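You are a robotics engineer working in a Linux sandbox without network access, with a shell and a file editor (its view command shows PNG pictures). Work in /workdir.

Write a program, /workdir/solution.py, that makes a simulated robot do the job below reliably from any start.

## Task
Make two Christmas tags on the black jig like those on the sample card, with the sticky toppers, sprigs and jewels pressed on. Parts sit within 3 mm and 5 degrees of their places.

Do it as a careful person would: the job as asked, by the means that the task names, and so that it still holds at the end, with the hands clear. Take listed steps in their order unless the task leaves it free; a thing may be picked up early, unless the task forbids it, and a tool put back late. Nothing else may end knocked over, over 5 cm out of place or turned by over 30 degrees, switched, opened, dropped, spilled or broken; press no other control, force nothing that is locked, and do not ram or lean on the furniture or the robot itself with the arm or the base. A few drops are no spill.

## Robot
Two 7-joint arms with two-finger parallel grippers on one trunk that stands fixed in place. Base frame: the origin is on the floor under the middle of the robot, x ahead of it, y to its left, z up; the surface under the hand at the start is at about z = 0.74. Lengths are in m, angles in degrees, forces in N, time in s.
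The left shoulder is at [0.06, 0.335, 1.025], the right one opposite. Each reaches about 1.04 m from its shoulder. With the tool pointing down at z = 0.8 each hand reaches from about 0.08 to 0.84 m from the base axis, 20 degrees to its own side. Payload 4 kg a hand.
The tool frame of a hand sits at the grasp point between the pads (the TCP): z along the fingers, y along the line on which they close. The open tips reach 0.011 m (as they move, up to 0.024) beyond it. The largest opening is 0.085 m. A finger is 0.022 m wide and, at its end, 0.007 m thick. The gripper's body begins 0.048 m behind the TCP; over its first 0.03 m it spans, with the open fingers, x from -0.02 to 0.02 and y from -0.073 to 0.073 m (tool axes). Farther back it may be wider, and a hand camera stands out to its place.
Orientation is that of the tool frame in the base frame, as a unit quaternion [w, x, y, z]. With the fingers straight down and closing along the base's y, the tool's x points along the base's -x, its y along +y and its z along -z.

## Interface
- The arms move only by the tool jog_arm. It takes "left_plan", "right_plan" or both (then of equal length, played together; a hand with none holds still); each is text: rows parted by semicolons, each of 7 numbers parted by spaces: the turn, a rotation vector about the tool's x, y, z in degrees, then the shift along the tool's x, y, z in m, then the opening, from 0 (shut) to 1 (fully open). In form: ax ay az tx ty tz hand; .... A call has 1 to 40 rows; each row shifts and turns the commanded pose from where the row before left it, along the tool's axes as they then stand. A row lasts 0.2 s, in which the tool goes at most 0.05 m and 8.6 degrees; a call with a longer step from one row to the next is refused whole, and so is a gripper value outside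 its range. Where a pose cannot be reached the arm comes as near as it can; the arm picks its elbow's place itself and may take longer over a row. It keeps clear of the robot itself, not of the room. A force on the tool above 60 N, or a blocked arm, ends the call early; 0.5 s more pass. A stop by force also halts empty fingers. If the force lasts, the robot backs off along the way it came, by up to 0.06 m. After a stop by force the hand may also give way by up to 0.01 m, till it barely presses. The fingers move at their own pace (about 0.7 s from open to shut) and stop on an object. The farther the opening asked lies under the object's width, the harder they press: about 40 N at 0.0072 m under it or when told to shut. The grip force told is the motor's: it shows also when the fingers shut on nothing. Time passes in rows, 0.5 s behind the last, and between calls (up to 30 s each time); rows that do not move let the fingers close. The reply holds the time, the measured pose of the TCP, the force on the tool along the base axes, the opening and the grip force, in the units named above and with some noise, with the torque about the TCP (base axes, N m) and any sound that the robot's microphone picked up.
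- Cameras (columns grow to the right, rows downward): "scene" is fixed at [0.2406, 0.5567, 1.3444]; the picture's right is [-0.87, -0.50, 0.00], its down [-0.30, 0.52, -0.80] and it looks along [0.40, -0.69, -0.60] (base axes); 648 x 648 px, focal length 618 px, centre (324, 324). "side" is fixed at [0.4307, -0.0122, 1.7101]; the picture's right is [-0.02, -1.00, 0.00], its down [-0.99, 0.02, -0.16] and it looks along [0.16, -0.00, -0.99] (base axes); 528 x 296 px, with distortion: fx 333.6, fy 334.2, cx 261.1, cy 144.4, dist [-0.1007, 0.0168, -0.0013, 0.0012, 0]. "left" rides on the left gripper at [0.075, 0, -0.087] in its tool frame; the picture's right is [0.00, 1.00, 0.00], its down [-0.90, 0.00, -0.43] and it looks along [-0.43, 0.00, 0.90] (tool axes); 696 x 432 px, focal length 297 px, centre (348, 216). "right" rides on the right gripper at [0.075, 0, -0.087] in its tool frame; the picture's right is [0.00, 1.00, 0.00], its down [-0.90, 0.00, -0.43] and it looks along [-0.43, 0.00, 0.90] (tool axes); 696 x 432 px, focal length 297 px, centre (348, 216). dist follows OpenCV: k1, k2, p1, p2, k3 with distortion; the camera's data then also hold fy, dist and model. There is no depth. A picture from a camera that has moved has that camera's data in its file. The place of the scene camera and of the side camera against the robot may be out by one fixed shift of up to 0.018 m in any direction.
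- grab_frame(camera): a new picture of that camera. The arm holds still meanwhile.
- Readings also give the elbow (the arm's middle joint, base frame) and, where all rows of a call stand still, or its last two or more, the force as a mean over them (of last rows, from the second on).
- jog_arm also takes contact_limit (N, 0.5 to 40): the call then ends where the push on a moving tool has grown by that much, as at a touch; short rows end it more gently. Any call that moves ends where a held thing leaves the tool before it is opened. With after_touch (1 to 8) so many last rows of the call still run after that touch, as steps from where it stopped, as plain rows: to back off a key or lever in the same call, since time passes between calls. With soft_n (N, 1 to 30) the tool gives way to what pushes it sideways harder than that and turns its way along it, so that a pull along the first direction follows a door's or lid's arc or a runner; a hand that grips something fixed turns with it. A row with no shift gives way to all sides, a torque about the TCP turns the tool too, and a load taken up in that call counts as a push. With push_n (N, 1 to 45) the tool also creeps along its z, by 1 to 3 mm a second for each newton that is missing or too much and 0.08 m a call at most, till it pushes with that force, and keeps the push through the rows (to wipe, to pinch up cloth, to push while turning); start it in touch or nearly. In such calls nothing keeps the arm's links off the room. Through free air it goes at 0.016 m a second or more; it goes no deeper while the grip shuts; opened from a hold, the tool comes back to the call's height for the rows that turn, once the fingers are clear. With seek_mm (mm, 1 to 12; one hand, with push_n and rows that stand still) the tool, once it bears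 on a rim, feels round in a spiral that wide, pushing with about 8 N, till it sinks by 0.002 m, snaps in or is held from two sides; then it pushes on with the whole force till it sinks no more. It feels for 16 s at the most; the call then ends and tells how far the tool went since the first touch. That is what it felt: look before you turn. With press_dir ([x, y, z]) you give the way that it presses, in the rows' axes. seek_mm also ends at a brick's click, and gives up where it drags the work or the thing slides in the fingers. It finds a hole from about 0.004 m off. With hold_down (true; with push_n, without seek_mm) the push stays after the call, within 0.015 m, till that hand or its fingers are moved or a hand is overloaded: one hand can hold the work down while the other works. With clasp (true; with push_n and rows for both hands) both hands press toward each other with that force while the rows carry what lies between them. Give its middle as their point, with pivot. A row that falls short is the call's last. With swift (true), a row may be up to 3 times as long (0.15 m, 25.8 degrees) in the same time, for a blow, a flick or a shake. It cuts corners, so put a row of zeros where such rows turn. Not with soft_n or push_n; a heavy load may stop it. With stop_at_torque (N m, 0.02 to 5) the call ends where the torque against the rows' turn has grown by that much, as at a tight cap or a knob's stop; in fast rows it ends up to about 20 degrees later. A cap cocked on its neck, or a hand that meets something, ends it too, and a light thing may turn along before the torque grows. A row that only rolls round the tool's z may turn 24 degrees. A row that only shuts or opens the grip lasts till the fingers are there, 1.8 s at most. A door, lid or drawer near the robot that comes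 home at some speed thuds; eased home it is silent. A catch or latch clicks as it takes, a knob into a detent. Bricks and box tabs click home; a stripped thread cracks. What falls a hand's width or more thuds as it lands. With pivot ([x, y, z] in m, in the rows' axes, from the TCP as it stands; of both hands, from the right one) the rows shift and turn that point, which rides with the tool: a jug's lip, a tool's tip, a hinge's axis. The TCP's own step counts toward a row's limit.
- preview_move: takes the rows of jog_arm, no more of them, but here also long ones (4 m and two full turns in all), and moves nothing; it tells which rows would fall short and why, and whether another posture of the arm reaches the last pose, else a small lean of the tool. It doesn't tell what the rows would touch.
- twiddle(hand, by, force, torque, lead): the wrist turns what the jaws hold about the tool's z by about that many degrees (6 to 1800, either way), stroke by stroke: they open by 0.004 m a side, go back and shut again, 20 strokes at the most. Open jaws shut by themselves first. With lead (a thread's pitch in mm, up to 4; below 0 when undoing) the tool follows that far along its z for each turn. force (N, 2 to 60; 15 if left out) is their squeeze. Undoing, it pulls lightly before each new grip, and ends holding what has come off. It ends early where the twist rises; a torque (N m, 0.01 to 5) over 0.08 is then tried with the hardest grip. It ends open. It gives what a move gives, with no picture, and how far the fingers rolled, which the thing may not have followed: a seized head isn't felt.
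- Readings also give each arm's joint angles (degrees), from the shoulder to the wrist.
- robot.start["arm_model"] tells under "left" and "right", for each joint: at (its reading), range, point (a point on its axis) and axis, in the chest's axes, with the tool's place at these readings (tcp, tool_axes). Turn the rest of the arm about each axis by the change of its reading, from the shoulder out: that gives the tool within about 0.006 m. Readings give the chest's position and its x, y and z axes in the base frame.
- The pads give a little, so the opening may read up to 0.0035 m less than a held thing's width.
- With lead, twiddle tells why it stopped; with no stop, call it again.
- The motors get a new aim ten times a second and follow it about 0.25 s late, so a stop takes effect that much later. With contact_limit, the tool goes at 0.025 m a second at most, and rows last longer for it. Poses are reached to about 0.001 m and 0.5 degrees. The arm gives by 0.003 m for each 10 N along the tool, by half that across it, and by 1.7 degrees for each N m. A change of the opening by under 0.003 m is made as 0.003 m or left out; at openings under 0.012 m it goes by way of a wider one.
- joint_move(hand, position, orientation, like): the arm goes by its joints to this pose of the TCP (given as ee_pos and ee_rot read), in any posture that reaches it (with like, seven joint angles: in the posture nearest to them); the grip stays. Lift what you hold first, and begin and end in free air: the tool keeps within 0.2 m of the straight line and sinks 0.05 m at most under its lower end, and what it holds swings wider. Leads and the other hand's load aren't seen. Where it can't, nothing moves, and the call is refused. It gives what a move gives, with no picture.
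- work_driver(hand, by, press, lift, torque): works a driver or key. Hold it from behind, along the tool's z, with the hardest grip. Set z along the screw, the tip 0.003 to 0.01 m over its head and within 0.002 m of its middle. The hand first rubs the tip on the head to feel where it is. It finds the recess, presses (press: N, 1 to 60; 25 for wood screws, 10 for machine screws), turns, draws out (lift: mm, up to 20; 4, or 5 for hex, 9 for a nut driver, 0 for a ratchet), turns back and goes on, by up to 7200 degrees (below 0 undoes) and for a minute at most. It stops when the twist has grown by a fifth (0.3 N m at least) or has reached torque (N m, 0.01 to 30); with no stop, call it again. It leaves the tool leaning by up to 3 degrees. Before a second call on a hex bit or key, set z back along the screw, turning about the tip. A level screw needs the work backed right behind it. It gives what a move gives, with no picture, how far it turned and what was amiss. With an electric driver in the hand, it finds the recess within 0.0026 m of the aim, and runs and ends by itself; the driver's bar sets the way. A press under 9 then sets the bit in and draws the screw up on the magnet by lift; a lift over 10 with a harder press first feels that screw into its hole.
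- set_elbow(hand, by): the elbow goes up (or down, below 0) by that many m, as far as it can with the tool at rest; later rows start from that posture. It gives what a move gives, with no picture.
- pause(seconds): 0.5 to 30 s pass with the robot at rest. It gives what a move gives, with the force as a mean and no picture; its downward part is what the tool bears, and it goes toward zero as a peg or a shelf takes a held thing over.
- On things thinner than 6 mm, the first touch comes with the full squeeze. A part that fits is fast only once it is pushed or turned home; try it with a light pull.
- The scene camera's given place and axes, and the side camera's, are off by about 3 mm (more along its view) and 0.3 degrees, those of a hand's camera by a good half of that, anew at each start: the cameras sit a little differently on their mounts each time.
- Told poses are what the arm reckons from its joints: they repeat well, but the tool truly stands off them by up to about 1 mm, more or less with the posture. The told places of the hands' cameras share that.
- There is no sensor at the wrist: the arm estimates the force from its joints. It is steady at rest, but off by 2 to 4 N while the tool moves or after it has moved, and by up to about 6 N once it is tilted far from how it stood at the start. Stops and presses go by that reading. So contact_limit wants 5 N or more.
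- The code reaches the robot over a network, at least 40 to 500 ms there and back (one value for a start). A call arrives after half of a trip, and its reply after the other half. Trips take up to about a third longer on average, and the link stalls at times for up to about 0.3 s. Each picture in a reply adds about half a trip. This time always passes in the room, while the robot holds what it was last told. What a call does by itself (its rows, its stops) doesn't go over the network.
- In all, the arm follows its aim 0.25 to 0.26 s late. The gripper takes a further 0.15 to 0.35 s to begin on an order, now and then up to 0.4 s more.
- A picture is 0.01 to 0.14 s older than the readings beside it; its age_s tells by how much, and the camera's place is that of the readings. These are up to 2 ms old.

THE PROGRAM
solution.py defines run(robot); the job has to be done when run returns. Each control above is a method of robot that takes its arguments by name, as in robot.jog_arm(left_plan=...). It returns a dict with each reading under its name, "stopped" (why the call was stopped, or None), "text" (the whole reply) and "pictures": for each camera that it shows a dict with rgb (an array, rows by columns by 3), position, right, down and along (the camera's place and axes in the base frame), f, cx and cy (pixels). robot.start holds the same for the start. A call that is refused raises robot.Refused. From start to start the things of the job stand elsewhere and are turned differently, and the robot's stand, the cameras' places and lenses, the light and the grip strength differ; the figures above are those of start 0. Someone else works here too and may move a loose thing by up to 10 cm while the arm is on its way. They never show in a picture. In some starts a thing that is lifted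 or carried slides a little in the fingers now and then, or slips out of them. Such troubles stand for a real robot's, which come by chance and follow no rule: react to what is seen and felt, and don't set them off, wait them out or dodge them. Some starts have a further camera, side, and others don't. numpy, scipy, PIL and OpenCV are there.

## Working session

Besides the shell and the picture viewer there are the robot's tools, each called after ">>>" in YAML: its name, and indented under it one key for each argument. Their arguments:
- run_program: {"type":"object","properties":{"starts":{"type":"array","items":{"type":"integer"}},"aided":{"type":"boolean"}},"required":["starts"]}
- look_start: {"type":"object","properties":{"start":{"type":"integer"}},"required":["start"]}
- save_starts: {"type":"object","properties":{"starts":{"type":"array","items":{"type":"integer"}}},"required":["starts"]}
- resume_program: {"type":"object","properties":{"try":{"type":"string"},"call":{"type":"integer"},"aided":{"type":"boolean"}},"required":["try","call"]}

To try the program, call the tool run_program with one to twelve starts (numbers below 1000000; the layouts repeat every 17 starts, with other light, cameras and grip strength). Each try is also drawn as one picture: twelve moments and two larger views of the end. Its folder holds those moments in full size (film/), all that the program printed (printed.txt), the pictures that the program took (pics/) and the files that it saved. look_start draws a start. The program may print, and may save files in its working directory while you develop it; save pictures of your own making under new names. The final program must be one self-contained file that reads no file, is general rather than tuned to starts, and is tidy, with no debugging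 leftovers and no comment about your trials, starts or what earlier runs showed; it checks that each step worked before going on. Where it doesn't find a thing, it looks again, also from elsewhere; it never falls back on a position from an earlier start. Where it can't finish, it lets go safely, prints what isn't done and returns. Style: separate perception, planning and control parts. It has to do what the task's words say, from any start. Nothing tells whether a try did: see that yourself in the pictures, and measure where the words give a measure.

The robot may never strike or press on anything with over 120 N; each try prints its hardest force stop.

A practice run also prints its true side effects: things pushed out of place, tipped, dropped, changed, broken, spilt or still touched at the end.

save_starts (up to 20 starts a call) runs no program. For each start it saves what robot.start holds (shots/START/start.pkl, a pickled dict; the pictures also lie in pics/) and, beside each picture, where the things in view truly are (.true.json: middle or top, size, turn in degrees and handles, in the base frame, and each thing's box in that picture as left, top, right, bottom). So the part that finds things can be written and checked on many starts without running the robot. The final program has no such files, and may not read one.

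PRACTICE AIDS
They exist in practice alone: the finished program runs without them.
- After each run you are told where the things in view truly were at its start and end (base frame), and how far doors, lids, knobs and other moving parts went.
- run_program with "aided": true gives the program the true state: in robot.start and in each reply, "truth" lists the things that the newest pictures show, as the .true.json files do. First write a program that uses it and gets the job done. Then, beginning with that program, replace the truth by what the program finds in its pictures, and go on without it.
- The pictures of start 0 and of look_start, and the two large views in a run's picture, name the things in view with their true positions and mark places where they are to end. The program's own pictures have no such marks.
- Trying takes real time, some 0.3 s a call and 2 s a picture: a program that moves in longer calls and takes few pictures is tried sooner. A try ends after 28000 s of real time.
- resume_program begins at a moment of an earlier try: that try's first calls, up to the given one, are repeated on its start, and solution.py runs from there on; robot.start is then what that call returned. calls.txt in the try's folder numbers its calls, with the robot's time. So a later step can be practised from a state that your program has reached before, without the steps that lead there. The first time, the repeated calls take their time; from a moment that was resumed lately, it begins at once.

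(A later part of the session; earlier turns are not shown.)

```bash
cd /workdir && cat src/d_planning.py
```

```text
# --------------------------------------------------------------------------------------
# Planning
# --------------------------------------------------------------------------------------

@dataclass(frozen=True)
class Part:
    """A kind of part and how it may be handled."""
    shape: Shape
    step: int     # the leaflet's step in which it is put on
    holds: tuple  # (yaw of the hand, middle of the contact along the pad, allowed shifts of the pad)
    wall: float   # height of the sides that the pads can bear on
    clearance: float = 1.1 * MM  # of the fingertips over its underside, to keep them off the glue

    def face_down(self):
        mirrored = tuple((np.pi - yaw, middle, shifts) for yaw, middle, shifts in self.holds)
        return Part(self.shape.back, self.step, mirrored, self.shape.height)


def holds(*rows):
    """Holds in degrees and mm, each also with the hand turned half round."""
    return tuple((np.radians(yaw + half), sign * middle * MM, tuple(MM * np.array(shifts)))
                 for yaw, middle, shifts in rows for half, sign in ((0, 1), (180, -1)))


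TAG_HOLDS = holds((0, 0, (0, -12, 12, -24, 24)))
TOPPER_HOLDS = holds((0, 10, (0,)))
SPRIG_SHIFTS = (0, -2, 2, -4, 4, -6, 6)
JEWEL_HOLDS = holds(*((yaw, 0, SPRIG_SHIFTS) for yaw in range(-90, 90, 9)))

TAGS = [Part(shape, 2, TAG_HOLDS, 2 * MM, -6 * MM) for shape in (BURGUNDY_TAG, RAINBOW_TAG)]

# What goes on each tag, in an order that leaves room for the fingers.
TRIMMINGS = {
    RAINBOW_TAG: [Part(BERRY_SPRIG, 3, holds((90, -2, (0,)), (0, 0, SPRIG_SHIFTS)), 3.8 * MM),
                  Part(FIR_SPRIG, 3, holds((0, 0, SPRIG_SHIFTS)), 3.8 * MM),
                  Part(WHITE_TOPPER, 3, TOPPER_HOLDS, 4.2 * MM),
                  Part(SILVER_JEWEL, 4, JEWEL_HOLDS, Jewel.WALL)],
    BURGUNDY_TAG: [Part(GOLD_TOPPER, 3, TOPPER_HOLDS, 4.2 * MM),
                   *3 * [Part(GOLD_JEWEL, 4, JEWEL_HOLDS, Jewel.WALL)]],
}

APPROACH_GAP = 3.5 * MM
RELEASE_GAP = 1.8 * MM
DODGE = 0.7 * MM
LEAST_OVERLAP = 1.9 * MM   # of a pad and the side that it bears on
PEDESTAL_ROOM = 6 * MM     # for the fingertips under the edge of a part on its pedestal
REACH_MARGIN = MM * np.array([4, 0, 20, 0])
CROWN_OPENING = 10.1 * MM  # of the fingers that press on the steep slopes of a jewel
PITCHES = np.radians([0, *(sign * size for size in (3, 6, 9, 12, 15, 18, 21, 24) for sign in (1, -1))])
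RESCUE_PITCHES = np.radians([0, 14, -14, 25, -25, 40, -40])
SLACKS = MM * np.array([2.5, 1.4, 0.5])  # between the fingers and what lies round a fallen part


@dataclass
class Grip:
    """How a thing is held: the TCP's pose in the thing's frame, the hand's pitch, and the width held."""
    pose: np.ndarray
    pitch: float
    width: float

    @property
    def clearance(self):
        """The height of the fingertips' lowest corner over the thing's underside."""
        return self.pose[2] - tip_drop(self.width, self.pitch)

    @property
    def depth(self):
        """How far the fingertips stand out under the thing."""
        return max(-self.clearance, 0)


@dataclass
class Transfer:
    """A way to take a part and to lay it."""
    grip: Grip
    gap: float                 # between each finger and the part on the way down to it
    spin: float = 0.0          # the turn that a jewel is taken to have when gripped
    offset: np.ndarray = None  # from the part's place, to make room for the fingers


@dataclass
class Rescue(Transfer):
    """A way to take a fallen part as it lies, so as to put it down where it can be taken well."""
    spot: np.ndarray = None
    turn_over: bool = False


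class Drag(Transfer):
    """A way to put the shut fingertips on a fallen tag, so as to draw it out of a corner."""


def tool_axes(yaw, pitch):
    """Fingers down; at yaw 0 they close along y and a pitch leans their tips forward."""
    cos, sin = np.cos(pitch), np.sin(pitch)
    return turn(yaw) @ np.array([[-cos, 0, sin], [0, 1, 0], [-sin, 0, -cos]])


def beyond_reach(side, pose, pitch):
    """The level vector by which pose lies beyond the reach of the left (1) or right (-1) arm."""
    wrist = pose[:3] - WRIST_TO_TCP * tool_axes(pose[3], pitch)[:, 2] - SHOULDER * [1, side, 1]
    out = np.hypot(wrist[0], wrist[1])
    return wrist * [1, 1, 0] * max(1 - np.sqrt(WRIST_REACH ** 2 - wrist[2] ** 2) / out, 0)


def least_pitch(side, pose):
    """The smallest pitch that brings the hand as near to pose as any does."""
    pitches = np.radians([0, 5, -5, 10, -10, 15, -15, 20, -20, 25, -25])
    return min(pitches, key=lambda pitch: np.linalg.norm(beyond_reach(side, pose, pitch)) + 0.08 * abs(pitch))


def bearing(side, point):
    """The direction in which an arm stretches to reach point."""
    return np.arctan2(point[1] - side * SHOULDER[1], point[0] - SHOULDER[0])


def unwound(side, yaw):
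    """The yaw on the one turn that this arm's wrist has: mostly to its own side."""
    return side * (wrap(side * yaw - np.radians(125)) + np.radians(125))


def easy_yaw(side, point):
    """A yaw that looks ahead and keeps the wrist off its stop."""
    return side * max(side * bearing(side, point) + np.radians(12), 0)


def awkwardness(side, tcp):
    """A cost for turning the hand far from ahead, or toward the wrist's stop."""
    past_stop = side * (bearing(side, tcp) - unwound(side, tcp[3]))
    return 0.5 * unwound(side, tcp[3]) ** 2 + 25 * max(past_stop, 0)


def make_grip(part, yaw, middle, shift, pitch, room):
    """The grip on a part with this much room under it, or None where the pads would not get enough of it."""
    outline = part.shape.outline @ turn(yaw)[:2, :2]
    across = outline[np.abs(outline[:, 0] - middle - shift) < FINGER_HALF_WIDTH, 1]
    slope = np.sin(pitch)
    highest = part.wall - LEAST_OVERLAP + shift * slope - FINGER_HALF_WIDTH * abs(slope)
    if highest < -room:
        return None
    tip_height = np.clip(part.clearance, -room, highest) + FINGER_HALF_WIDTH * abs(slope)
    tip = np.array([middle + shift, (across.max() + across.min()) / 2, tip_height])
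    tcp = tip - tip_reach(np.ptp(across)) * np.array([slope, 0, -np.cos(pitch)])
    return Grip(np.r_[turn(yaw) @ tcp, yaw], pitch, np.ptp(across))


def finger_room(tcp, grip, gap, obstacles):
    """How far each finger, opened by gap, stays from obstacles (n, 2); below 0 where it meets them."""
    local = (obstacles - tcp[:2]) @ turn(tcp[3])[:2, :2]
    along = np.abs(local[:, :1] - (tip_reach(grip.width) - 3 * MM) * np.sin(grip.pitch)) - FINGER_HALF_WIDTH
    half = (FINGER_THICKNESS + gap) / 2
    across = np.abs(local[:, 1:] * [1, -1] - grip.width / 2 - half) - half
    outside = np.hypot(np.maximum(along, 0), np.maximum(across, 0))
    return np.min(outside + np.minimum(np.maximum(along, across), 0), axis=0, initial=np.inf)


def finger_middles(tcp, opening):
    """The spots (2, 2) under the middles of the two fingers."""
    return np.array([compose(tcp, [0, side * (opening + FINGER_THICKNESS) / 2, 0, 0])[:2] for side in (-1, 1)])


def crowding(tcp, grip, gap, obstacles):
    """A cost for fingers that come near obstacles."""
    return float(np.sum(np.maximum(3.5 - finger_room(tcp, grip, gap, obstacles) / MM, 0) ** 2))


def reaches(side, ends, grip):
    """Whether the arm reaches a thing, with this grip, at all of the poses ends."""
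    return not any(beyond_reach(side, compose(end, grip.pose) + REACH_MARGIN, grip.pitch).any() for end in ends)


def reachable_grip(part, side, ends, hold, room):
    """The most upright grip of this hold with which the arm reaches the part at all of ends."""
    for pitch in PITCHES:
        grip = make_grip(part, *hold, pitch, room)
        if grip and reaches(side, ends, grip):
            return grip
    return None


def plan_transfers(part, side, source, target, near_source, near_target, raised):
    """Ways for an arm to take a part from source to target past obstacles, best first.
    raised tells that the part lies on its pedestal, with room under its edges."""
    near_source, near_target = (points[np.linalg.norm(points - pose[:2], axis=1) < 0.06]
                                for points, pose in ((near_source, source), (near_target, target)))
    plans = []
    for (yaw, middle, shifts), spin in itertools.product(part.holds, range(part.shape.symmetry)):
        spun = source + [0, 0, 0, 2 * np.pi * spin / part.shape.symmetry]
        for shift in shifts:
            grip = reachable_grip(part, side, (spun, target), (yaw, middle, shift), PEDESTAL_ROOM * raised)
            if grip is None:
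                continue
            taking = compose(spun, grip.pose)
            if finger_room(taking, grip, RELEASE_GAP, near_source).min() < 0:
                continue
            room = finger_room(taking, grip, 0, near_source).min()
            gap = np.clip(room - 1 * MM, RELEASE_GAP, APPROACH_GAP)
            cost = (30 * abs(grip.pitch) + 0.5 * abs(shift) / MM + 5 * max(part.clearance - grip.clearance, 0) / MM
                    + 2 * (spin != 0) + awkwardness(side, taking) + crowding(taking, grip, APPROACH_GAP, near_source))
            for dodge in (0, -DODGE, DODGE):
                offset = np.r_[turn(yaw) @ [0, dodge, 0], 0]
                laying = compose(compose(target, offset), grip.pose)
                extra = 2 * (dodge != 0) + awkwardness(side, laying) + crowding(laying, grip, RELEASE_GAP, near_target)
                plans.append((cost + extra, Transfer(grip, gap, spun[3] - source[3], offset)))
    return [plan for _, plan in sorted(plans, key=lambda item: item[0])]


def height_over(shape, pose, ground):
    """By how much a shape that is seen at pose seems to float over what bears it."""
    underside = spread(pose, shape.relief * [1, 1, 0])[0]
    distances, nearest = cKDTree(underside[:, :2]).query(ground[:, :2])
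    gaps = np.r_[(underside[nearest, 2] - ground[:, 2])[distances < 1.5 * MM], underside[:, 2] - TABLE]
    return min(gaps[np.abs(gaps) < 2.5 * MM], default=0)


def meeting_heights(along, heights, pitch, half_width):
    """How high the middle of a fingertip that comes straight down is when the finger meets
    points that lie along its width and at heights."""
    ahead, lean = along * (np.sign(pitch) or 1), abs(pitch) + 1e-6
    under = np.minimum(-ahead * np.tan(lean), (half_width + ahead * np.cos(lean)) / np.sin(lean))
    return np.where(ahead < half_width * np.cos(lean), heights + under, -np.inf)


def pinch(rim, ground, pitch, slack):
    """Lower the fingers on both sides of a rim till they stand on the ground, and close them.
    Both are points in the hand's level frame. Returns a cost, the middle of the fingertips and
    the width held; or None where that gives no hold."""
    floor = TABLE + FINGER_HALF_WIDTH * abs(np.sin(pitch))
    between = rim[meeting_heights(rim[:, 0], rim[:, 2], pitch, FINGER_HALF_WIDTH) > floor, 1]
    if len(between) < 8 or not 8 * MM < np.ptp(between) < MAX_OPENING - 12 * MM:
        return None
    middle, width = (between.max() + between.min()) / 2, np.ptp(between)
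    beside = np.abs(ground[:, 1] - middle) - width / 2
    heights = meeting_heights(ground[:, 0], ground[:, 2], pitch, FINGER_HALF_WIDTH + slack)
    heights -= np.maximum(beside - (FINGER_THICKNESS + 1 * MM + 2 * slack), 0) / FINGER_TAPER
    tip = np.array([0, middle, heights[beside > 1 * MM + slack].max(initial=floor)])
    if heights[beside > 0.5 * MM].max(initial=floor) > tip[2] + 1 * MM:
        return None
    x, y, z = ((rim - tip) @ tool_axes(0, pitch)).T
    overlap = np.minimum(-z, FINGER_HALF_WIDTH - np.abs(x))
    contacts = [(side * y > width / 2 - 0.5 * MM) & (overlap > 1.3 * MM) for side in (-1, 1)]
    if not all(contact.any() for contact in contacts):
        return None
    skew = cKDTree(rim[contacts[0], ::2]).query(rim[contacts[1], ::2])[0].min() / width
    shallow = max(3 - min(overlap[contact].max() for contact in contacts) / MM, 0)
    return (20 * skew + (3 if pitch else 6) * shallow, tip, width) if skew < 0.45 else None


def plan_rescues(part, side, pose, spot, ground, snags):
    """Ways for an arm to take a part that lies at pose, on and among ground (n, 3), to spot; best first."""
    shape, plans = part.shape, []
    ground = ground[np.linalg.norm(ground[:, :2] - pose[:2], axis=1) < shape.radius + 0.03]
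    rim = spread(pose, np.pad(shape.outline, ((0, 0), (0, 1)), constant_values=part.wall))[0]
    rim[:, 2] -= height_over(shape, pose, ground)
    snags = np.vstack([np.empty((0, 2)), *snags])
    yaws = pose[3] + np.radians(range(0, 360, 180 if shape.is_large else 10))
    shares = np.linspace(-1, 1, 45 if shape.is_large else 15)
    pitches = RESCUE_PITCHES[part.wall < 3 * MM:]  # only a pad's corner gets low enough for a thin edge
    for yaw, pitch, share in itertools.product(yaws, pitches, shares):
        shift = share * (0.9 * shape.radius + 4 * MM) + np.sign(pitch) * 6 * MM
        frame = compose(np.r_[pose[:2], 0, yaw], [shift, 0, 0, 0])
        local = [(points - frame[:3]) @ turn(yaw) for points in (rim, ground)]
        for slack in SLACKS:
            found = pinch(*local, pitch, slack)
            if found:
                cost, tip, width = found
                tcp = compose(frame, np.r_[tip - tip_reach(width) * tool_axes(0, pitch)[:, 2], 0])
                grip = Grip(relative(pose, tcp), pitch, width)
                if reaches(side, (pose, spot), grip):
                    near_snags = np.linalg.norm(finger_middles(tcp, width)[:, None] - snags, axis=-1) / (7 * MM)
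                    cost += (15 * abs(pitch) + 5 * abs(share) - 3 * slack / MM + awkwardness(side, tcp)
                             + 4 * np.exp(-near_snags ** 2).sum())
                    plans.append((cost, Rescue(grip, 1 * MM + slack, spot=spot)))
                break
    return [plan for _, plan in sorted(plans, key=lambda item: item[0])]


def cross_grip(shape, grip):
    """Where a second hand can take a held thing crosswise: the middle of its upper side in the
    first hand's tool frame, and its width there."""
    outline = shape.outline @ turn(grip.pose[3])[:2, :2]
    across = outline[np.abs(outline[:, 1]) < 6 * MM, 0]
    middle = turn(grip.pose[3]) @ [(across.max() + across.min()) / 2, 0, shape.height]
    return (middle - grip.pose[:3]) @ tool_axes(grip.pose[3], grip.pitch), np.ptp(across)


def make_touch(shape, yaw, shift, pitch):
    """How the fingertips bear on a laid part: shut on a flat top, or astride a jewel's crown,
    which clings to them less."""
    if isinstance(shape, Jewel):
        opening, edge = CROWN_OPENING, -shift
        height = np.interp(opening / 2, *shape.profile[:0:-1].T)
    else:
        opening, edge, height = 0, np.sign(pitch) * FINGER_HALF_WIDTH, shape.height
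    tcp = height * UP - tool_axes(yaw, pitch) @ [edge, 0, tip_reach(opening)]
    return Grip(np.r_[tcp, yaw], pitch, opening)


def plan_press(shape, side, pose, obstacles):
    """The best way for an arm to press on a part that lies at pose among obstacles, or None."""
    obstacles = obstacles[np.linalg.norm(obstacles - pose[:2], axis=1) < 0.04]
    options = []
    for yaw, shift in itertools.product(np.radians(range(0, 360, 15)), MM * np.array([0, -2.5, 2.5, -5, 5])):
        touches = (make_touch(shape, yaw, shift, pitch) for pitch in PITCHES)
        touch = next((touch for touch in touches if reaches(side, [pose], touch)), None)
        if touch:
            tcp = compose(pose, touch.pose)
            overhang = max(2 * FINGER_HALF_WIDTH + 8 * MM - np.ptp(shape.outline @ turn(yaw)[:2, 0]), 0)
            options.append((30 * abs(touch.pitch) + (0.5 * abs(shift) + overhang) / MM + awkwardness(side, tcp)
                            + crowding(tcp, touch, 0, obstacles), touch))
    return min(options, key=lambda option: option[0], default=(0, None))[1]
```

```bash
cd /workdir && cat src/e_control.py
```

```text
# --------------------------------------------------------------------------------------
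# Control
# --------------------------------------------------------------------------------------

OVERSHOOT = 6 * MM  # how far past a surface a hand aims so as to feel it
MEETING = np.array([0.45, 0.0, 0.98])  # where a part goes from hand to hand
CORNER_PITCH = np.radians(35)  # with it, the corners of one hand's pads fit between the other's


class Arm:
    """One arm with its gripper and camera. side is 1 for the left and -1 for the right."""
    ROWS_PER_CALL = 40
    ROW_TURN = np.radians(8)
    CLEAR_HEIGHT = TABLE + 0.085
    TOUCH = 6.0
    GIVE = 0.72 * MM  # the aim runs ahead of the tool by this for each newton
    PUSH_LEAN = 0.28  # a push that is aimed straight down also drives outward from the shoulder

    def __init__(self, robot, side):
        self.robot, self.side = robot, side
        self.name = "left" if side > 0 else "right"
        self.height_error = 0.0
        self.mount_error = np.zeros(3)
        self.gains = np.ones(3)
        self.reading = robot.start
        self.aim = self.tool
        self.opening = MAX_OPENING
        self.held_width = None
        self.rest_place = None  # pose and pitch at which the held thing can be put down
        self.strain = np.zeros(4)

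    @property
    def tool(self):
        """The measured place and axes of the TCP."""
        w, x, y, z = self.reading[self.name + "_ee_rot"]
        place = np.array(self.reading[self.name + "_ee_pos"]) - self.height_error * UP
        return place, Rotation.from_quat([x, y, z, w]).as_matrix()

    @staticmethod
    def _stance(tool):
        """Pose and pitch for a place and axes."""
        place, axes = tool
        return np.r_[place, np.arctan2(-axes[0, 1], axes[1, 1])], np.arctan2(-axes[2, 0], -axes[2, 2])

    @property
    def pose(self):
        return self._stance(self.tool)[0]

    @property
    def pitch(self):
        return self._stance(self.aim)[1]

    @property
    def width(self):
        return self.reading[self.name + "_grip_width"]

    @property
    def upward_force(self):
        return self.reading[self.name + "_wrist_force"][2]

    @property
    def tip_height(self):
        pose, pitch = self._stance(self.tool)
        return pose[2] - tip_drop(self.width, pitch)

    def _path(self, stops, step):
        """Places and axes, a row apart, from the aim through stops, each a pose and a pitch."""
        path, (pose, pitch) = [], self._stance(self.aim)
        here = np.r_[pose[:3], unwound(self.side, pose[3]), pitch]
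        for pose, pitch in stops:
            there = np.r_[pose[:3], unwound(self.side, pose[3]), pitch]
            count = max(np.linalg.norm(there[:3] - here[:3]) / step, np.linalg.norm(there[3:] - here[3:]) / self.ROW_TURN)
            for point in np.linspace(here, there, int(count) + 2)[1:]:
                path.append((point[:3] - beyond_reach(self.side, point[:4], point[4]), tool_axes(*point[3:])))
            here = there
        return path

    def _plan(self, path):
        rows = []
        for (start, axes), (end, end_axes) in zip([self.aim] + path, path):
            spin = Rotation.from_matrix(axes.T @ end_axes).as_rotvec(degrees=True)
            rows.append(" ".join(f"{value:.6f}" for value in (*spin, *(end - start) @ axes, self.opening / MAX_OPENING)))
        return {self.name + "_plan": ";".join(rows)}

    def _play(self, path, **options):
        """Run a path. Returns why it was stopped, or None."""
        stopped = None
        for first in range(0, len(path), self.ROWS_PER_CALL):
            piece = path[first:first + self.ROWS_PER_CALL]
            self.reading = self.robot.jog_arm(**self._plan(piece), **options)
            stopped = self.reading["stopped"]
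            self.aim = self.tool if stopped else piece[-1]
            if stopped:
                break
        if self.held_width is not None and not self.holding():
            raise Trouble("it slipped from the fingers")
        return stopped

    def move(self, *stops, step=0.03):
        """Go through stops in free air and come to rest."""
        for allowed in (2.5 * MM, 5 * MM):
            path = self._path(stops, step)
            stopped = self._play(path + path[-1:])
            miss = np.linalg.norm(self.tool[0] - path[-1][0])
            if not stopped and miss < allowed:
                return
            self.aim, stops = self.tool, stops[-1:]
            only_let_go = stopped and "left the tool" in stopped and self.held_width is None
            if (stopped or miss > 10 * MM) and not only_let_go:
                break
        raise Trouble(f"the {self.name} arm did not get there ({stopped or 'it fell short'})")

    def shift(self, by, step, force=TOUCH):
        """Shift and turn the aim gently. Returns whether this force stopped the hand."""
        aim, pitch = self._stance(self.aim)
        return bool(self._play(self._path([(aim + by, pitch)], step), contact_limit=force))

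    def can_reach(self, stops):
        path = self._path(stops, 0.1)
        path = path[::-(len(path) // self.ROWS_PER_CALL + 1)][::-1]
        return "fall short" not in self.robot.preview_move(**self._plan(path))["text"]

    def route(self, pose, pitch, height=CLEAR_HEIGHT):
        """Stops that lead up to height, across, and down to pose."""
        here, own_pitch = self._stance(self.aim)
        stops = [(np.r_[here[:2], height, here[3]], own_pitch)] if here[2] < height - 1 * MM else []
        if pose[2] < height:
            stops.append((np.r_[pose[:2], height, pose[3]], pitch))
        return stops + [(pose, pitch)]

    def travel(self, pose, opening=None):
        """Take the empty hand to pose, as upright as its reach allows."""
        self.rise_to(self.CLEAR_HEIGHT)
        self.opening = self.opening if opening is None else opening
        self.move(*self.route(pose, least_pitch(self.side, pose)))

    def rise_to(self, z, step=0.015):
        pose, pitch = self._stance(self.aim)
        if pose[2] < z - 1 * MM:
            self.move((np.r_[pose[:2], z, pose[3]], pitch), step=step)

    def settle(self, pose, tolerance=0.4 * MM):
        """Nudge the aim till the measured pose is at pose, or something is in the way."""
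        for gain in (1.0, 0.7, 0.7, 0.7):
            error = np.r_[(pose - self.pose)[:3], wrap(pose[3] - self.pose[3])]
            if np.abs(error[:3]).max() < tolerance and abs(error[3]) < np.radians(0.6):
                return
            if self.shift(gain * error, 2 * MM):
                return

    def feel_down(self, z, step=1 * MM):
        """Lower the TCP toward z. Returns whether something stopped it."""
        return self.shift(np.array([0, 0, z - self.pose[2], 0]), step)

    def glide(self, *shifts):
        """Shift the aim slowly by each of these in turn, whatever the hand feels."""
        aim, pitch = self._stance(self.aim)
        path = self._path([(aim + shift, pitch) for shift in np.cumsum(shifts, axis=0)], 1.5 * MM)
        self._play(path + path[-1:])

    def bear_down(self, z, force):
        """Lower the TCP to z, where it meets a thing, and stay pushing on that with about this force."""
        way = np.r_[turn(bearing(self.side, self.pose)) @ [-self.PUSH_LEAN, 0, -1], 0]
        unloaded, missing, gap = self.upward_force, force, self.pose[2] - z
        for _ in range(3):
            self.glide([0, 0, -gap, 0], missing * self.GIVE * way)
            self.strain = self.strain + missing * self.GIVE * way
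            missing, gap = force - (self.upward_force - unloaded), 0
            if missing < force / 4:
                return
        self.ease_off(0.01)
        raise Trouble("nothing was felt under the fingers")

    def rock(self, angle, edge):
        """Pitch the hand about the line across its fingertips that lies edge from their middle."""
        aim, pitch = self._stance(self.aim)
        pivot = np.array([np.sign(angle) * edge, 0, tip_reach(self.width)])
        stops = [(aim + np.r_[(self.aim[1] - tool_axes(aim[3], other)) @ pivot, 0], other)
                 for other in np.linspace(pitch, pitch + angle, 6)[1:]]
        if not beyond_reach(self.side, *stops[-1]).any():
            self._play(self._path(stops, 3 * MM))

    def ease_off(self, height, dab=0.0):
        """Take back the push and rise by height. In between, dab once more with this share of the push."""
        strain, self.strain = self.strain, np.zeros(4)
        hop, rest = np.r_[1.5 * MM * UP, 0], np.zeros(4)
        again = [hop, -hop, dab * strain, rest, rest, -dab * strain] if dab else []
        self.glide(-strain, *again, np.r_[height * UP, 0])

    def wiggle(self, angle=np.radians(5)):
        """Turn the hand to and fro, which loosens a held thing that is stuck down."""
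        aim, pitch = self._stance(self.aim)
        self._play(self._path([(aim + [0, 0, 0.5 * MM, yaw], pitch) for yaw in (angle, angle, -angle, -angle, 0)], 2 * MM))

    def set_opening(self, opening):
        """Move the fingers, and wait till they are there or have closed on something."""
        self.opening = float(np.clip(opening, 0, MAX_OPENING))
        for _ in range(3):
            self._play([self.aim])
            if abs(self.width - self.opening) < 1.5 * MM or self.holding():
                return

    def grasp(self, width, leeway=0.0):
        """Close on a thing of this width, or narrower by up to leeway. Returns whether one is
        held; if not, the fingers are open again."""
        opening = self.opening
        for expected in width - 3 * MM * np.arange(leeway // (3 * MM) + 1):
            self.set_opening(expected - SQUEEZE)
            if self.holding():
                break
        if self.holding() and abs(self.width - expected) < 3 * MM + leeway / 3:
            self.held_width, self.rest_place = self.width, (self.pose, self.pitch)
            return True
        self.set_opening(opening)
        return False

    def holding(self):
        return self.width > self.opening + 1 * MM and self.reading[self.name + "_grip_force"] > 4

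    def release(self, gap=RELEASE_GAP):
        if self.held_width is not None:
            opening, self.held_width = self.held_width + 2 * gap, None
            self.set_opening(opening)

    def put_down(self):
        """Carry the held thing over its rest place, lower it till it touches and let it go."""
        pose, pitch = self.rest_place
        above = pose + [0, 0, 0.01, 0]
        self.move(*self.route(above, pitch, max(above[2], self.pose[2]) + 0.015), step=0.02)
        self.settle(above)
        self.feel_down(TABLE + tip_drop(self.width, pitch) - OVERSHOOT, step=2 * MM)
        self.release()

    def roll(self, angle):
        """Turn the hand about its fingers' axis."""
        place, axes = self.aim
        path = [(place, axes @ turn(part)) for part in np.linspace(0, angle, int(abs(angle) / self.ROW_TURN) + 2)]
        self._play(path[1:] + path[-1:])

    def take_over(self, giver, spot, width, ground):
        """Take a thing from the other hand, crosswise and from its far side, which turns it over.
        spot is the middle of its near side in the giver's tool frame; ground is where it may be put down."""
        yaw, pitch, back = self.side * np.pi / 2, CORNER_PITCH - np.pi / 2, np.array([0, self.side, 0, 0])
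        for arm in (self, giver):
            arm.rise_to(MEETING[2])
        giver.move((np.r_[MEETING, -yaw], -np.pi / 2), step=0.02)
        giver.roll(self.side * np.pi / 2)
        corner = giver.tool[0] + giver.tool[1] @ spot + 1.2 * MM * UP
        tcp = np.r_[corner - tool_axes(yaw, pitch) @ [FINGER_HALF_WIDTH, 0, tip_reach(width)], yaw]
        try:
            self.opening = width + 2 * APPROACH_GAP
            self.move((tcp + 0.06 * back, pitch), (tcp + 12 * MM * back, pitch), step=0.02)
            self.settle(tcp + 10 * MM * back)
            self.shift(-13 * MM * back, 1 * MM)
            if not self.grasp(width):
                raise Trouble("the other hand could not take it")
            self.rest_place = np.r_[ground + tip_drop(width, CORNER_PITCH) * UP, 0], CORNER_PITCH
            giver.release()
        finally:
            self.move((tcp + 0.06 * back, pitch), step=0.01)
            giver.roll(-self.side * np.pi / 2)
            (giver if giver.held_width is None else self).park()

    def look(self):
        picture = dict(self.robot.grab_frame(camera=self.name)["pictures"][self.name])
        picture["position"] = np.array(picture["position"]) - self.height_error * UP
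        return View(picture, self.tool, self.width, self.mount_error, self.gains)

    def look_from(self, pose):
        self.travel(pose, MAX_OPENING)
        return self.look()

    def set_height(self, error):
        """Take in that the arm's heights read this much too high."""
        self.height_error += error
        self.aim = (self.aim[0] - error * UP, self.aim[1])

    @property
    def parking(self):
        return np.array([0.42, 0.38 * self.side, 1.0, np.radians(40) * self.side])

    def park(self):
        if apart(self.pose, self.parking) > 0.02:
            self.travel(self.parking)

    def unfold(self):
        """Go to the parking place in the elbow-out posture that unwound() counts on."""
        axes = tool_axes(self.parking[3], 0)
        x, y, z, w = Rotation.from_matrix(axes).as_quat()
        try:
            self.reading = self.robot.joint_move(hand=self.name, position=self.parking[:3].tolist(),
                                                 orientation=[w, x, y, z], like=ELBOW_OUT)
            self.aim = self.tool
        except self.robot.Refused:
            self.park()
```

```bash
cd /workdir && sed -n 1,300p src/f_job.py
```

```text
# --------------------------------------------------------------------------------------
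# The job
# --------------------------------------------------------------------------------------

PRESS_FORCE = 5.5
DAB = 0.65  # a press can shear the glue off again, so a dab with this share of its force follows it
ROCKS = np.radians([15, -15, 24, -24, 15, -15, 24, -24])  # to peel the fingers off a part that clings
TRIES = 10
APPROACHES = 6      # at most in one try
BENCH_DEPTH = 0.26  # beyond the jig's middle stand the leaflets
CARRY_HEIGHT = TABLE + 0.036
SEARCH_SPOTS = [(0.04, 0.19), (0.1, 0.27), (-0.04, 0.27), (0.04, 0.08), (-0.08, 0.12), (0.04, -0.05), (0.04, -0.19)]
SAMPLE_TAGS = {RAINBOW_TAG: [0.006, 0.043, CARD_TOP, 0], BURGUNDY_TAG: [0.006, -0.043, CARD_TOP, 0]}
SAMPLE_STATIONS = [(180, 0, 0, 0.09), (0, 0.03, 0, 0.06), (0, 0, 0, 0.09), (180, 0, 0.04, 0.09), (0, 0, 0.04, 0.07),
                   (0, 0, -0.04, 0.07), (180, 0, -0.04, 0.09)]
NUDGES = MM * np.array([(0, 0), (0, 1), (0, -1), (1, 0), (-1, 0), (0, 0), (0, 1.5), (0, -1.5)])
BARE_SPOT = [-0.15, 0, PEDESTAL_TOP]  # over the free bench before the jig
DRAG = np.array([-0.075, 0, 0, 0])
CLOSE_STATIONS = [(0.07, np.pi / 2), (0, np.pi / 2), (0, 0)]  # the hand's way out from a part, and its yaw
LEVELS = TABLE + np.array([PEDESTAL_TOP, 11 * MM, 0])
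LOOSE_SHAPES = list(dict.fromkeys(part.shape for part in TAGS + sum(TRIMMINGS.values(), [])))


@dataclass(eq=False)
class Task:
    """One part to put in its place: a tag on its pad, or a trimming on its tag."""
    part: Part
    base: "Task"                # the task of the tag under it; None for a tag
    place: np.ndarray           # in the frame of the tag, or of the jig
    sample: np.ndarray          # where its like lies on the sample card
    pose: np.ndarray = None     # where it lies, once it is in its place
    left_at: np.ndarray = None  # where a hand last had it
    snags: tuple = ()           # spots where the fingers could not go down beside it
    failures: int = 0
    laid: bool = False
    pressed: bool = False

    @property
    def done(self):
        return self.laid and (self.base is None or self.pressed)

    def __str__(self):
        return self.part.shape.name + (f" on the {self.base}" if self.base else "")


class Job:
    def __init__(self, robot):
        self.robot = robot
        self.arms = {side: Arm(robot, side) for side in (1, -1)}
        self.jig = self.card = None
        self.tasks = []
        self.board_yaw = {1: 0.0, -1: 0.0}

    def arm(self, side):
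        """The arm of this side, with the other one out of its way."""
        self.arms[-side].park()
        return self.arms[side]

    def side_of(self, point):
        return 1 if point[1] > self.jig[1] else -1

    def target(self, task):
        return compose(task.base.pose if task.base else self.jig, task.place)

    # ---- Getting to know the bench ----

    def find_fixture(self, shape, spots):
        """Look down on spots in turn till the shape is seen."""
        for x, y in spots:
            arm = self.arm(1 if y > 0 else -1)
            view = arm.look_from(np.array([x, y, TABLE + 0.22, easy_yaw(arm.side, (x, y))]))
            found = search(shape, view, np.array([x + 0.05, y, TABLE, 0]), 0.22, np.radians(32))
            if found and found[0][1] > SURE:
                return found[0][0]
        raise Trouble(f"the {shape.name} was not found")

    def calibrate(self, arm):
        """Learn the arm's height error by touching a pad, and its camera's place and colour cast
        from views of the jig with the hand turned different ways."""
        pad = compose(self.jig, [0, arm.side * PAD_OFFSET, PAD_TOP + tip_reach(0), 0])
        arm.travel(pad + [0, 0, 0.025, 0], 0)
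        if not arm.feel_down(pad[2] - 0.02, step=4 * MM):
            raise Trouble("the jig was not felt")
        arm.rise_to(arm.pose[2] + 3 * MM)
        if not arm.feel_down(arm.pose[2] - 3 * MM - OVERSHOOT):
            raise Trouble("the jig was not felt")
        arm.set_height(arm.pose[2] - pad[2])

        rows, places, yaws = [], [], []
        for yaw in np.radians([0, 180, 90, 135, 45]):
            view = arm.look_from(self.jig + [0, 0, 0.125, arm.side * yaw])
            pose, _ = track(JIG, view, self.jig, reach=12 * MM, swing=np.radians(3))
            pose = refine(JIG, [view], pose, free_height=True)
            if JIG.quality(view, pose) > SURE:
                rows.append(np.c_[-view.tool[1], np.eye(3)[:, :2]])
                places.append(pose[:3] - TABLE * UP)
                yaws.append(pose[3])
            if len(rows) == 2:
                solution = np.linalg.lstsq(np.vstack(rows), np.concatenate(places), rcond=None)[0]
                arm.mount_error, arm.gains = solution[:3], colour_gains(view, pose)
                self.jig = np.r_[solution[3:], TABLE, np.mean(yaws)]
                return
        raise Trouble("the jig was not seen clearly")

    def read_sample(self, tag):
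        """Add the tasks for one tag, with the places that its trimmings have on the sample."""
        kinds = TRIMMINGS[tag.shape]
        guess = compose(self.card, SAMPLE_TAGS[tag.shape])
        arm, views = self.arm(self.side_of(guess)), []
        for yaw, dx, dy, z in SAMPLE_STATIONS:
            views.append(arm.look_from(np.r_[guess[:2] + [dx, dy], TABLE + z, np.radians(yaw)]))
            found = len(views) > 2 and read_trimmings(tag.shape, [part.shape for part in kinds], views, guess)
            if found:
                sample, poses = found
                base = Task(tag, None, np.array([0, arm.side * PAD_OFFSET, PAD_TOP, 0]), sample)
                self.tasks.append(base)
                self.tasks += [Task(part, base, relative(sample, pose), pose) for part, pose in zip(kinds, poses)]
                return
        raise Trouble(f"the sample of the {tag.shape.name} could not be read")

    def prepare(self):
        for arm in self.arms.values():
            arm.unfold()
        self.jig = self.find_fixture(JIG, [(0.55, -0.02), (0.5, 0.15), (0.5, -0.2), (0.65, 0.1), (0.4, -0.05)])
        spots = self.jig[:2] + [(0.08, 0), (0.08, 0.08), (0.08, -0.08), (0, 0.2), (0, -0.2)]
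        self.card = self.find_fixture(SAMPLE_CARD, spots)
        for tag in TAGS:
            self.calibrate(self.arm(self.side_of(compose(self.card, SAMPLE_TAGS[tag.shape]))))
            self.read_sample(tag)

    # ---- Finding a loose part ----

    def settled_things(self):
        """Shapes and poses of the sample's parts and of those in their places."""
        return [(task.part.shape, pose) for task in self.tasks for pose in (task.sample, task.pose) if pose is not None]

    def may_be_loose(self, shape, view, pose):
        """Whether a sighting is on the bench and not of a settled thing of this shape."""
        return relative(self.jig, pose)[0] < BENCH_DEPTH and all(
            apart(along_sight(view, shape, pose, place[2]), place) > 6 * MM
            for other, place in self.settled_things() if other.name == shape.name)

    def is_clear(self, pose):
        """Whether a pose lies outside all settled trimmings."""
        return not any(pose[2] < place[2] + 3 * MM and min(np.linalg.norm(footprints([(other, place)]) - pose[:2], axis=1)) < 2 * MM
                       for other, place in self.settled_things() if not other.is_large)

    def is_on_jig(self, pose):
        return JIG.spans(self.jig, pose)

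    def is_raised(self, pose):
        """Whether a part at pose is on a pedestal."""
        return not self.is_on_jig(pose) and pose[2] > LEVELS[:2].mean()

    def stations(self, task, side):
        """Hand poses to look for a part from, each with the radius to search."""
        if task.left_at is not None:
            for yaw in (0, np.pi / 2):
                yield np.r_[task.left_at[:2], TABLE + 0.11, yaw], 0.08
        for x, y in SEARCH_SPOTS:
            yield np.r_[compose(self.jig, [x, side * y, 0, 0])[:2], TABLE + 0.15, np.pi / 2], 0.2

    def sightings(self, task):
        """Yield (arm, view, pose) wherever the part seems to lie, looking from more and more
        places: first for one on its pedestal, then for one that fell."""
        side, front, tried = self.side_of(self.target(task)), task.part.shape, []
        passes = [(front, LEVELS[:1], np.radians(24), SURE), (front, LEVELS, np.pi, LIKELY)]
        if front.back and task.failures:
            passes.append((front.back, LEVELS, np.pi, SURE))
        for spot, radius in self.stations(task, side):
            arm = self.arm(side if abs(spot[1] - self.jig[1]) < 0.06 else self.side_of(spot))
            view = arm.look_from(spot * [1, 1, 1, arm.side])
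            for shape, levels, yaw_range, enough in passes:
                found = [item for z in levels
                         for item in search(shape, view, np.r_[spot[:2], z, self.board_yaw[side]], radius, yaw_range, 8)
                         if item[1] > enough and self.may_be_loose(shape, view, item[0])]
                for pose, _ in sorted(found, key=lambda item: -item[1])[:2]:
                    if all(apart(along_sight(view, shape, pose, place[2]), place) > 8 * MM for place in tried):
                        tried.append(pose)
                        yield arm, view, pose

    def neighbours(self, view, shape, pose):
        """Shapes and poses of the parts on pedestals round a shape at pose."""
        return [(other, place) for other in LOOSE_SHAPES
                for place, quality in search(other, view, np.r_[pose[:2], LEVELS[0], self.board_yaw[self.side_of(pose)]], 0.09)
                if quality > SURE and self.is_raised(place) and self.may_be_loose(other, view, place)
                and apart(along_sight(view, other, place, pose[2]), pose) > shape.radius / 2 + 6 * MM]

    def find_board(self, side):
        spots = [compose(self.jig, [x, side * y, 0, 0])[:2] for x, y in ((0.02, 0.19), (-0.04, 0.25), (0.08, 0.25))]
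        return self.find_fixture(BOARDS[side], spots)

    def obstacles(self, task):
        """Points that cover the jig's pins and the other trimmings that are in their places."""
        laid = [(other.part.shape, other.pose) for other in self.tasks
                if other.base and other.pose is not None and other is not task]
        return footprints([(JIG, self.jig), *laid], TABLE + PAD_TOP + 1 * MM)

    def first_in_reach(self, arm, plans, ends):
        """The first of plans with which the arm can go down to the part at all of ends(plan), or None."""
        refused = []
        for plan in plans:
            tcps = [compose(end, plan.grip.pose) for end in ends(plan)]
            yaws = np.array([plan.grip.pitch] + [tcp[3] for tcp in tcps])
            if any(np.abs(wrap(yaws - other)).max() < np.radians(10) for other in refused):
                continue
            if arm.can_reach([(tcp + [0, 0, z, 0], plan.grip.pitch) for tcp in tcps for z in (0.02, 0, 0.02)]):
                return plan
            refused.append(yaws)
            if len(refused) > 12:
                break
        return None

    def plan(self, arm, task, source, things):
        """The best transfer that the arm can make past things that stand round the part, or None."""
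        target, fixed = self.target(task), self.obstacles(task)
        near_source = np.vstack([fixed, footprints(things, source[2] + 1.5 * MM), *task.snags])
        plans = plan_transfers(task.part, arm.side, source, target, near_source, fixed, self.is_raised(source))
        return self.first_in_reach(arm, plans, lambda plan: (source + [0, 0, 0, plan.spin], target))

    def approach(self, arm, task, view, guess):
        """Hover over a part that seems to lie on its pedestal and look again. Returns its pose and a plan, or None."""
        shape = task.part.shape
        plan = self.plan(arm, task, guess, self.neighbours(view, shape, guess))
        if plan is None:
            return None
        sightings = []
        for go_there in (self.stand_aside, self.hover):
            go_there(arm, plan, guess)
            close = arm.look()
            found = search(shape, close, guess, 10 * MM, np.radians(8), 1)
            if not found or found[0][1] < LIKELY:
                return None
            sightings.append((close, found[0][0]))
        pose, views = triangulate(shape, sightings), [seen for seen, _ in sightings]
        qualities = [shape.quality(seen, pose) for seen in views]
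        if (max(qualities) < SURE or min(qualities) < LIKELY or abs(pose[2] - LEVELS[0]) > 5 * MM
                or not shape.shows_this_side(views, pose)):
            return None
        return refine(shape, [close], along_sight(close, shape, pose, LEVELS[0]), 0.4 * MM), plan

    def identify(self, task, views, guess):
        """The task's part as it lies near guess, face up or down, and its pose with its tilts; or None."""
        for part in [task.part] + ([task.part.face_down()] if task.base else []):
            shape = part.shape
            pose = locate(shape, views, np.r_[guess[:2], LEVELS[1], 0],
                          lambda pose: self.may_be_loose(shape, views[0], pose[:4]) and self.is_clear(pose))
            if (pose is not None and np.median([shape.quality(view, pose) for view in views]) > SURE
                    and shape.shows_this_side(views, pose)):
                return part, pose
        return None

    def examine(self, arm, task, guess):
        """Look from all sides at a part that may have fallen. Returns its pose and a plan, or None."""
        views = [arm.look_from(np.r_[guess[0], guess[1] + arm.side * out, TABLE + 0.075, arm.side * yaw])
                 for out, yaw in CLOSE_STATIONS]
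        found = self.identify(task, views, guess)
        if found is None:
            return None
        part, pose = found
        board = self.find_board(arm.side)
        things = [(JIG, self.jig), (SAMPLE_CARD, self.card), (BOARDS[arm.side], board),
                  *self.settled_things(), *self.neighbours(views[0], part.shape, pose[:4])]
        plan = self.plan_fallen(self.arm(arm.side), task, part, pose, board, things)
        return plan and (pose[:4], plan)

    def plan_fallen(self, arm, task, part, pose, board, things):
        """A transfer for a part that lies well. Else a rescue: of a trimming to the bare spot, and
        of a tag to its block, as its edges are too thin for a good grip on flat ground."""
        level = np.hypot(*pose[4:]) < np.radians(5)
        if level and part is task.part and (task.base or self.is_raised(pose) or self.is_on_jig(pose)):
            plan = self.plan(arm, task, pose[:4], things)
            if plan:
                return plan
        if task.base:
            spot = compose(self.jig, [*BARE_SPOT, pose[3]])
        else:
            spot = compose(board, [*MM * np.array(TAG_BLOCKS[arm.side]), PEDESTAL_TOP + 8 * MM, 0])
        plans = plan_rescues(part, arm.side, pose, spot, terrain(things), task.snags)
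        plan = self.first_in_reach(arm, plans, lambda plan: (pose, spot))
        may_drag = task.base is None and not BOARDS[arm.side].spans(board, pose)  # the board would slide along
        if may_drag and (plan is None or task.snags):
            touch = plan_press(part.shape, arm.side, pose[:4], footprints(things, pose[2]))
            return touch and Drag(touch, 0)
        return plan and replace(plan, turn_over=level and part is not task.part and plan.grip.pitch == 0)

    def stand_aside(self, arm, plan, pose):
        """Go to where the part is seen from another angle than from right over it."""
        tcp = compose(np.r_[pose[:2], LEVELS[0] + 0.042, pose[3] + plan.spin], plan.grip.pose)
        ways = [compose(tcp, [0, dy, 0, 0]) for dy in (-0.055, 0.055)]
        arm.travel(min(ways, key=lambda way: apart(way, SHOULDER * [1, arm.side, 1])), MAX_OPENING)

    def hover(self, arm, plan, pose):
        """Bring the opened fingers over a part, clear of anything on a pedestal."""
        tcp = compose(np.r_[pose[:2], LEVELS[0] + 0.02 + plan.grip.depth, pose[3] + plan.spin], plan.grip.pose)
        arm.opening = min(plan.grip.width + 2 * plan.gap, MAX_OPENING)
        if apart(tcp, arm.pose) > 5 * MM or abs(wrap(tcp[3] - arm.pose[3])) > np.radians(10):
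            arm.move(*arm.route(tcp, plan.grip.pitch, tcp[2] + 0.02))
        else:
            arm.move((tcp, plan.grip.pitch))
```

```bash
cd /workdir && sed -n 300,570p src/f_job.py
```

```text
            arm.move((tcp, plan.grip.pitch))

    # ---- Handling a part ----

    def find(self, task):
        """An arm that has seen the part from close by, the part's pose, and a plan for it."""
        for arm, view, guess in itertools.islice(self.sightings(task), APPROACHES):
            undisturbed = task.left_at is None and self.is_raised(guess)
            found = (undisturbed and self.approach(arm, task, view, guess)) or self.examine(arm, task, guess)
            if found:
                return arm, *found
        task.failures += 2
        raise Trouble("it was not found within reach")

    def seize(self, arm, task, pose, plan):
        """Grip the part that lies at pose. The plan's grip becomes the grip as it came to be."""
        grip, rescue = plan.grip, isinstance(plan, Rescue)
        raised = self.is_raised(pose) and not rescue
        if raised and task.part.shape.symmetry == 1 and task.left_at is None:
            self.board_yaw[arm.side] = pose[3]
        self.hover(arm, plan, pose)
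        task.left_at = pose = pose + [0, 0, 0, plan.spin]
        tcp = compose(pose, grip.pose)
        clear = max(pose[2] + task.part.shape.height, TABLE + PAD_TOP) + (10 if rescue else 5) * MM
        arm.feel_down(clear + tip_drop(grip.width, grip.pitch), step=4 * MM)
        arm.settle(np.r_[tcp[:2], arm.pose[2], tcp[3]], 0.6 * MM)
        if raised:
            stopped = arm.feel_down(tcp[2], step=2 * MM)
            excess = (arm.pose[2] - tcp[2]) * stopped
        else:
            stopped = arm.feel_down(tcp[2] - OVERSHOOT)
            excess = arm.tip_height - pose[2] - rescue * grip.clearance
            if stopped and excess > -2.5 * MM and not rescue:
                pose[2], tcp[2] = pose[2] + excess, tcp[2] + excess
        task.snags += (finger_middles(arm.pose, arm.width),)
        if excess > 2.2 * MM:
            raise Trouble("the fingers met something on the way down")
        if raised or (task.base and not rescue):
            arm.settle(tcp, 0.5 * MM)
        if not arm.grasp(grip.width, 6 * MM * rescue):
            raise Trouble("the fingers did not close on it")
        task.snags, grip.pose = (), relative(pose, arm.pose)
        if task.base and self.is_on_jig(pose) and pose[2] > TABLE + PAD_TOP:
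            arm.wiggle()

    def sight_in_hand(self, arm, task, grip):
        """The grip as it is seen to be now; as it was made, if the part can't be made out.
        Notes where the tag under the part lies."""
        view, gripped = arm.look(), compose(arm.pose, inverse(grip.pose))
        if task.base:
            self.sight_tag(task.base, view)
        floor = min(self.target(task)[2], gripped[2])
        pose, quality = track_held(task.part.shape.in_hand, view, gripped, arm.pose[3], floor)
        return Grip(relative(pose, arm.pose), grip.pitch, grip.width) if quality > LIKELY else grip

    def lay(self, arm, task, plan):
        """Carry the held part to its place, line it up by sight and lower it till it touches."""
        stand_off = plan.grip.depth if task.base else 0  # beside a pad there is room for the fingertips
        above = compose(compose(self.target(task), plan.offset), plan.grip.pose) + [0, 0, stand_off + 11 * MM, 0]
        carry = CARRY_HEIGHT + plan.grip.depth + plan.grip.pose[2]
        arm.move(*arm.route(above, plan.grip.pitch, carry), step=0.02)
        grip = self.sight_in_hand(arm, task, plan.grip)
        for nudge in NUDGES:
            offset = plan.offset + np.r_[turn(grip.pose[3]) @ [*nudge, 0], 0]
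            tcp = compose(compose(self.target(task), offset), grip.pose) + [0, 0, stand_off, 0]
            arm.settle(tcp + [0, 0, 8.5 * MM, 0])
            if task.base and not arm.feel_down(tcp[2] + 3 * MM, step=2 * MM):
                arm.settle(np.r_[tcp[:2], arm.pose[2], tcp[3]])
            arm.feel_down(tcp[2] - OVERSHOOT)
            grip = self.sight_in_hand(arm, task, plan.grip)
            error = relative(compose(self.target(task), offset), compose(arm.pose, inverse(grip.pose)))
            if error[2] < stand_off + 2 * MM:
                if task.base and misfit(error) > 0.6:
                    tcp = compose(compose(self.target(task), offset), grip.pose)
                    arm.settle(np.r_[tcp[:2], arm.pose[2], tcp[3]])
                return
            arm.rise_to(tcp[2] + 8.5 * MM)
        raise Trouble("it would not go down in its place")

    def unsettle(self, tag):
        """Note that the trimmings on this tag may be knocked loose and want pressing again."""
        for task in self.tasks:
            if task.base is tag:
                task.pressed = False

    def set_straight(self, arm, task, plan):
        """Put a fallen part that is held down on its spot. To turn it over, it changes hands."""
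        arm.rest_place, task.left_at = (compose(plan.spot, plan.grip.pose), plan.grip.pitch), plan.spot
        if plan.turn_over:
            giver, arm = arm, self.arms[-arm.side]
            arm.take_over(giver, *cross_grip(task.part.shape.back, plan.grip), plan.spot[:3])
        arm.put_down()

    def drag(self, arm, task, pose, plan):
        """Draw a fallen tag toward the robot by its top."""
        self.hover(arm, plan, pose)
        task.left_at, task.snags = pose + DRAG / 2, ()
        arm.feel_down(compose(pose, plan.grip.pose)[2] - OVERSHOOT, step=2 * MM)
        arm.bear_down(arm.pose[2], 4)
        arm.shift(DRAG, 4 * MM, force=15)
        arm.ease_off(0.01)

    def put_on(self, task):
        arm, pose, plan = self.find(task)
        self.unsettle(task.base or task)
        if isinstance(plan, Drag):
            self.drag(arm, task, pose, plan)
            raise Trouble("it had to be drawn out first")
        self.seize(arm, task, pose, plan)
        if isinstance(plan, Rescue):
            self.set_straight(arm, task, plan)
            raise Trouble("it had to be set straight first")
        self.lay(arm, task, plan)
        arm.release()
        task.left_at = arm.pose

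    def stays_behind(self, arm, shape, pose, dab=0.0):
        """Lift the fingers off a part that they bear on. Returns whether it is still where it lay."""
        loaded = arm.look()
        arm.ease_off(4.5 * MM, dab)
        if share_followed(shape, pose, loaded, arm.look()) > 0.4:
            return False
        arm.rise_to(arm.pose[2] + 0.03)
        return track(shape, arm.look(), pose)[1] > LIKELY

    def peel_off(self, arm, shape, pose, touch):
        """Free the fingers from a part that they have lifted: put it back, then rock them on its top."""
        tcp = compose(pose, touch.pose)
        top = tcp + [0, 0, shape.height - touch.clearance, 0]
        if arm.width > touch.width + 1 * MM:
            arm.move((tcp, touch.pitch), step=4 * MM)
            arm.set_opening(arm.width + 2 * RELEASE_GAP)
        for angle in ROCKS:
            arm.move((top + [0, 0, 1.5 * MM, 0], touch.pitch), step=4 * MM)
            arm.set_opening(0)
            arm.bear_down(top[2], 7 + 8 * abs(angle))
            arm.rock(angle, min(shape.radius / 2, FINGER_HALF_WIDTH))
            if self.stays_behind(arm, shape, pose):
                return
        arm.wiggle()

    def press_on(self, task):
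        """Press a laid trimming onto its tag from above, and see to it that it stays behind."""
        shape, arm = task.part.shape, self.arm(self.side_of(task.base.pose))
        touch = plan_press(shape, arm.side, task.pose, self.obstacles(task))
        if touch is None:
            raise Trouble("it is out of reach")
        overview = compose(task.pose, touch.pose) + [0, 0, 0.035, 0]
        arm.rise_to(overview[2])
        arm.set_opening(0)  # a narrow opening comes out truest from shut
        arm.opening = touch.width
        arm.move(*arm.route(overview, touch.pitch, overview[2]))
        pose, quality = track(shape, arm.look(), task.pose)
        if quality < LIKELY:
            raise Trouble("it is not seen where it was laid")
        tcp = compose(pose, touch.pose)
        arm.move((tcp + [0, 0, 4.5 * MM, 0], touch.pitch), step=0.01)
        arm.settle(tcp + [0, 0, 2.5 * MM, 0], 0.5 * MM)
        arm.bear_down(tcp[2], PRESS_FORCE)
        if not self.stays_behind(arm, shape, pose, DAB):
            self.unsettle(task.base)
            self.peel_off(arm, shape, pose, touch)
            raise Trouble("it clung to the fingers")

    # ---- Checking ----

    def place_views(self, task):
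        """Yield views of a task's place from different sides."""
        tag = task.base or task
        middle, arm = (self.target(tag) + self.target(task)) / 2, self.arm(self.side_of(self.target(tag)))
        for dy, yaw in ((0, 0), (0, np.pi / 2), (0.03, 0), (0, np.pi)):
            yield arm.look_from(np.r_[middle[:2] + [0.03 * np.cos(yaw), dy], TABLE + 0.085, arm.side * yaw])

    def sight_tag(self, tag, view):
        """Whether a tag is seen lying flat between its pins. If so, notes where it lies."""
        shape, target = tag.part.shape, self.target(tag)
        pose, quality = track(shape, view, target, reach=3 * MM, swing=np.radians(3))
        free = refine(shape, [view], pose, 0.4 * MM, free_height=True)
        seated = quality > SURE and free[2] < target[2] + 1.9 * MM and misfit(relative(target, pose)) < 0.7
        if seated:
            tag.pose = pose
        return seated

    def inspect(self, task):
        """Look whether the part and its tag are in their places, and note it."""
        tag, errors, tag_seen = task.base or task, [], False
        for view in self.place_views(task):
            if not self.sight_tag(tag, view):
                continue
            tag_seen = True
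            if task is tag:
                break
            pose, quality = track(task.part.shape, view, self.target(task))
            if quality > SURE:
                errors.append(relative(self.target(task), pose))
                if len(errors) > 1 or misfit(errors[0]) < 0.5:
                    break
        tag.laid = tag_seen
        if not tag_seen:
            tag.pose = None
        elif task.base:
            error = np.mean(errors, axis=0) if errors else None
            task.laid = bool(errors) and misfit(error) < (0.7 if task.failures < 3 and not task.laid else 0.85)
            task.pose = compose(self.target(task), error) if task.laid else None
        return tag.laid and task.laid

    # ---- The whole ----

    def advance(self, task):
        """Take a task one step on, and check that step: lay the part, or else press it on."""
        if task.failures and self.inspect(task) and task.done:
            return
        if task.base and not task.base.laid:
            raise Trouble("its tag is not on the pins")
        if task.laid:
            self.press_on(task)
            task.pressed = True
        else:
            self.put_on(task)
        if not self.inspect(task):
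            raise Trouble("it is not in its place")

    def let_go(self, task):
        """Put back what a hand still holds, and lift the hands clear."""
        for arm in self.arms.values():
            if arm.held_width is not None:
                with suppress(Trouble, self.robot.Refused):
                    if arm.holding():
                        arm.put_down()
                task.left_at = arm.pose
                arm.release()
            arm.rise_to(arm.CLEAR_HEIGHT)

    def next_task(self):
        """Lay the parts in the leaflet's order, then press them on, tag by tag and the jewels first."""
        waiting = [task for task in self.tasks
                   if not task.done and task.failures < TRIES and (task.base is None or task.base.laid)]
        to_lay = sorted((task for task in waiting if not task.laid), key=lambda task: task.part.step)
        return next(iter(to_lay + waiting[::-1]), None)

    def work(self):
        self.prepare()
        for task in iter(self.next_task, None):
            try:
                self.advance(task)
            except (Trouble, self.robot.Refused) as trouble:
                print(f"{task}: {trouble}")
                task.failures += 1
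                self.let_go(task)
        for arm in self.arms.values():
            arm.park()

    def run(self):
        try:
            self.work()
        except (Trouble, self.robot.Refused) as trouble:
            print(f"Stopped: {trouble}")
        missing = [str(task) for task in self.tasks if not task.done]
        if sum(task.base is None for task in self.tasks) < len(TAGS):
            print("Not done: both tags")
        else:
            print("Not done: " + ", ".join(missing) if missing else "Both tags are made.")


def run(robot):
    Job(robot).run()
```

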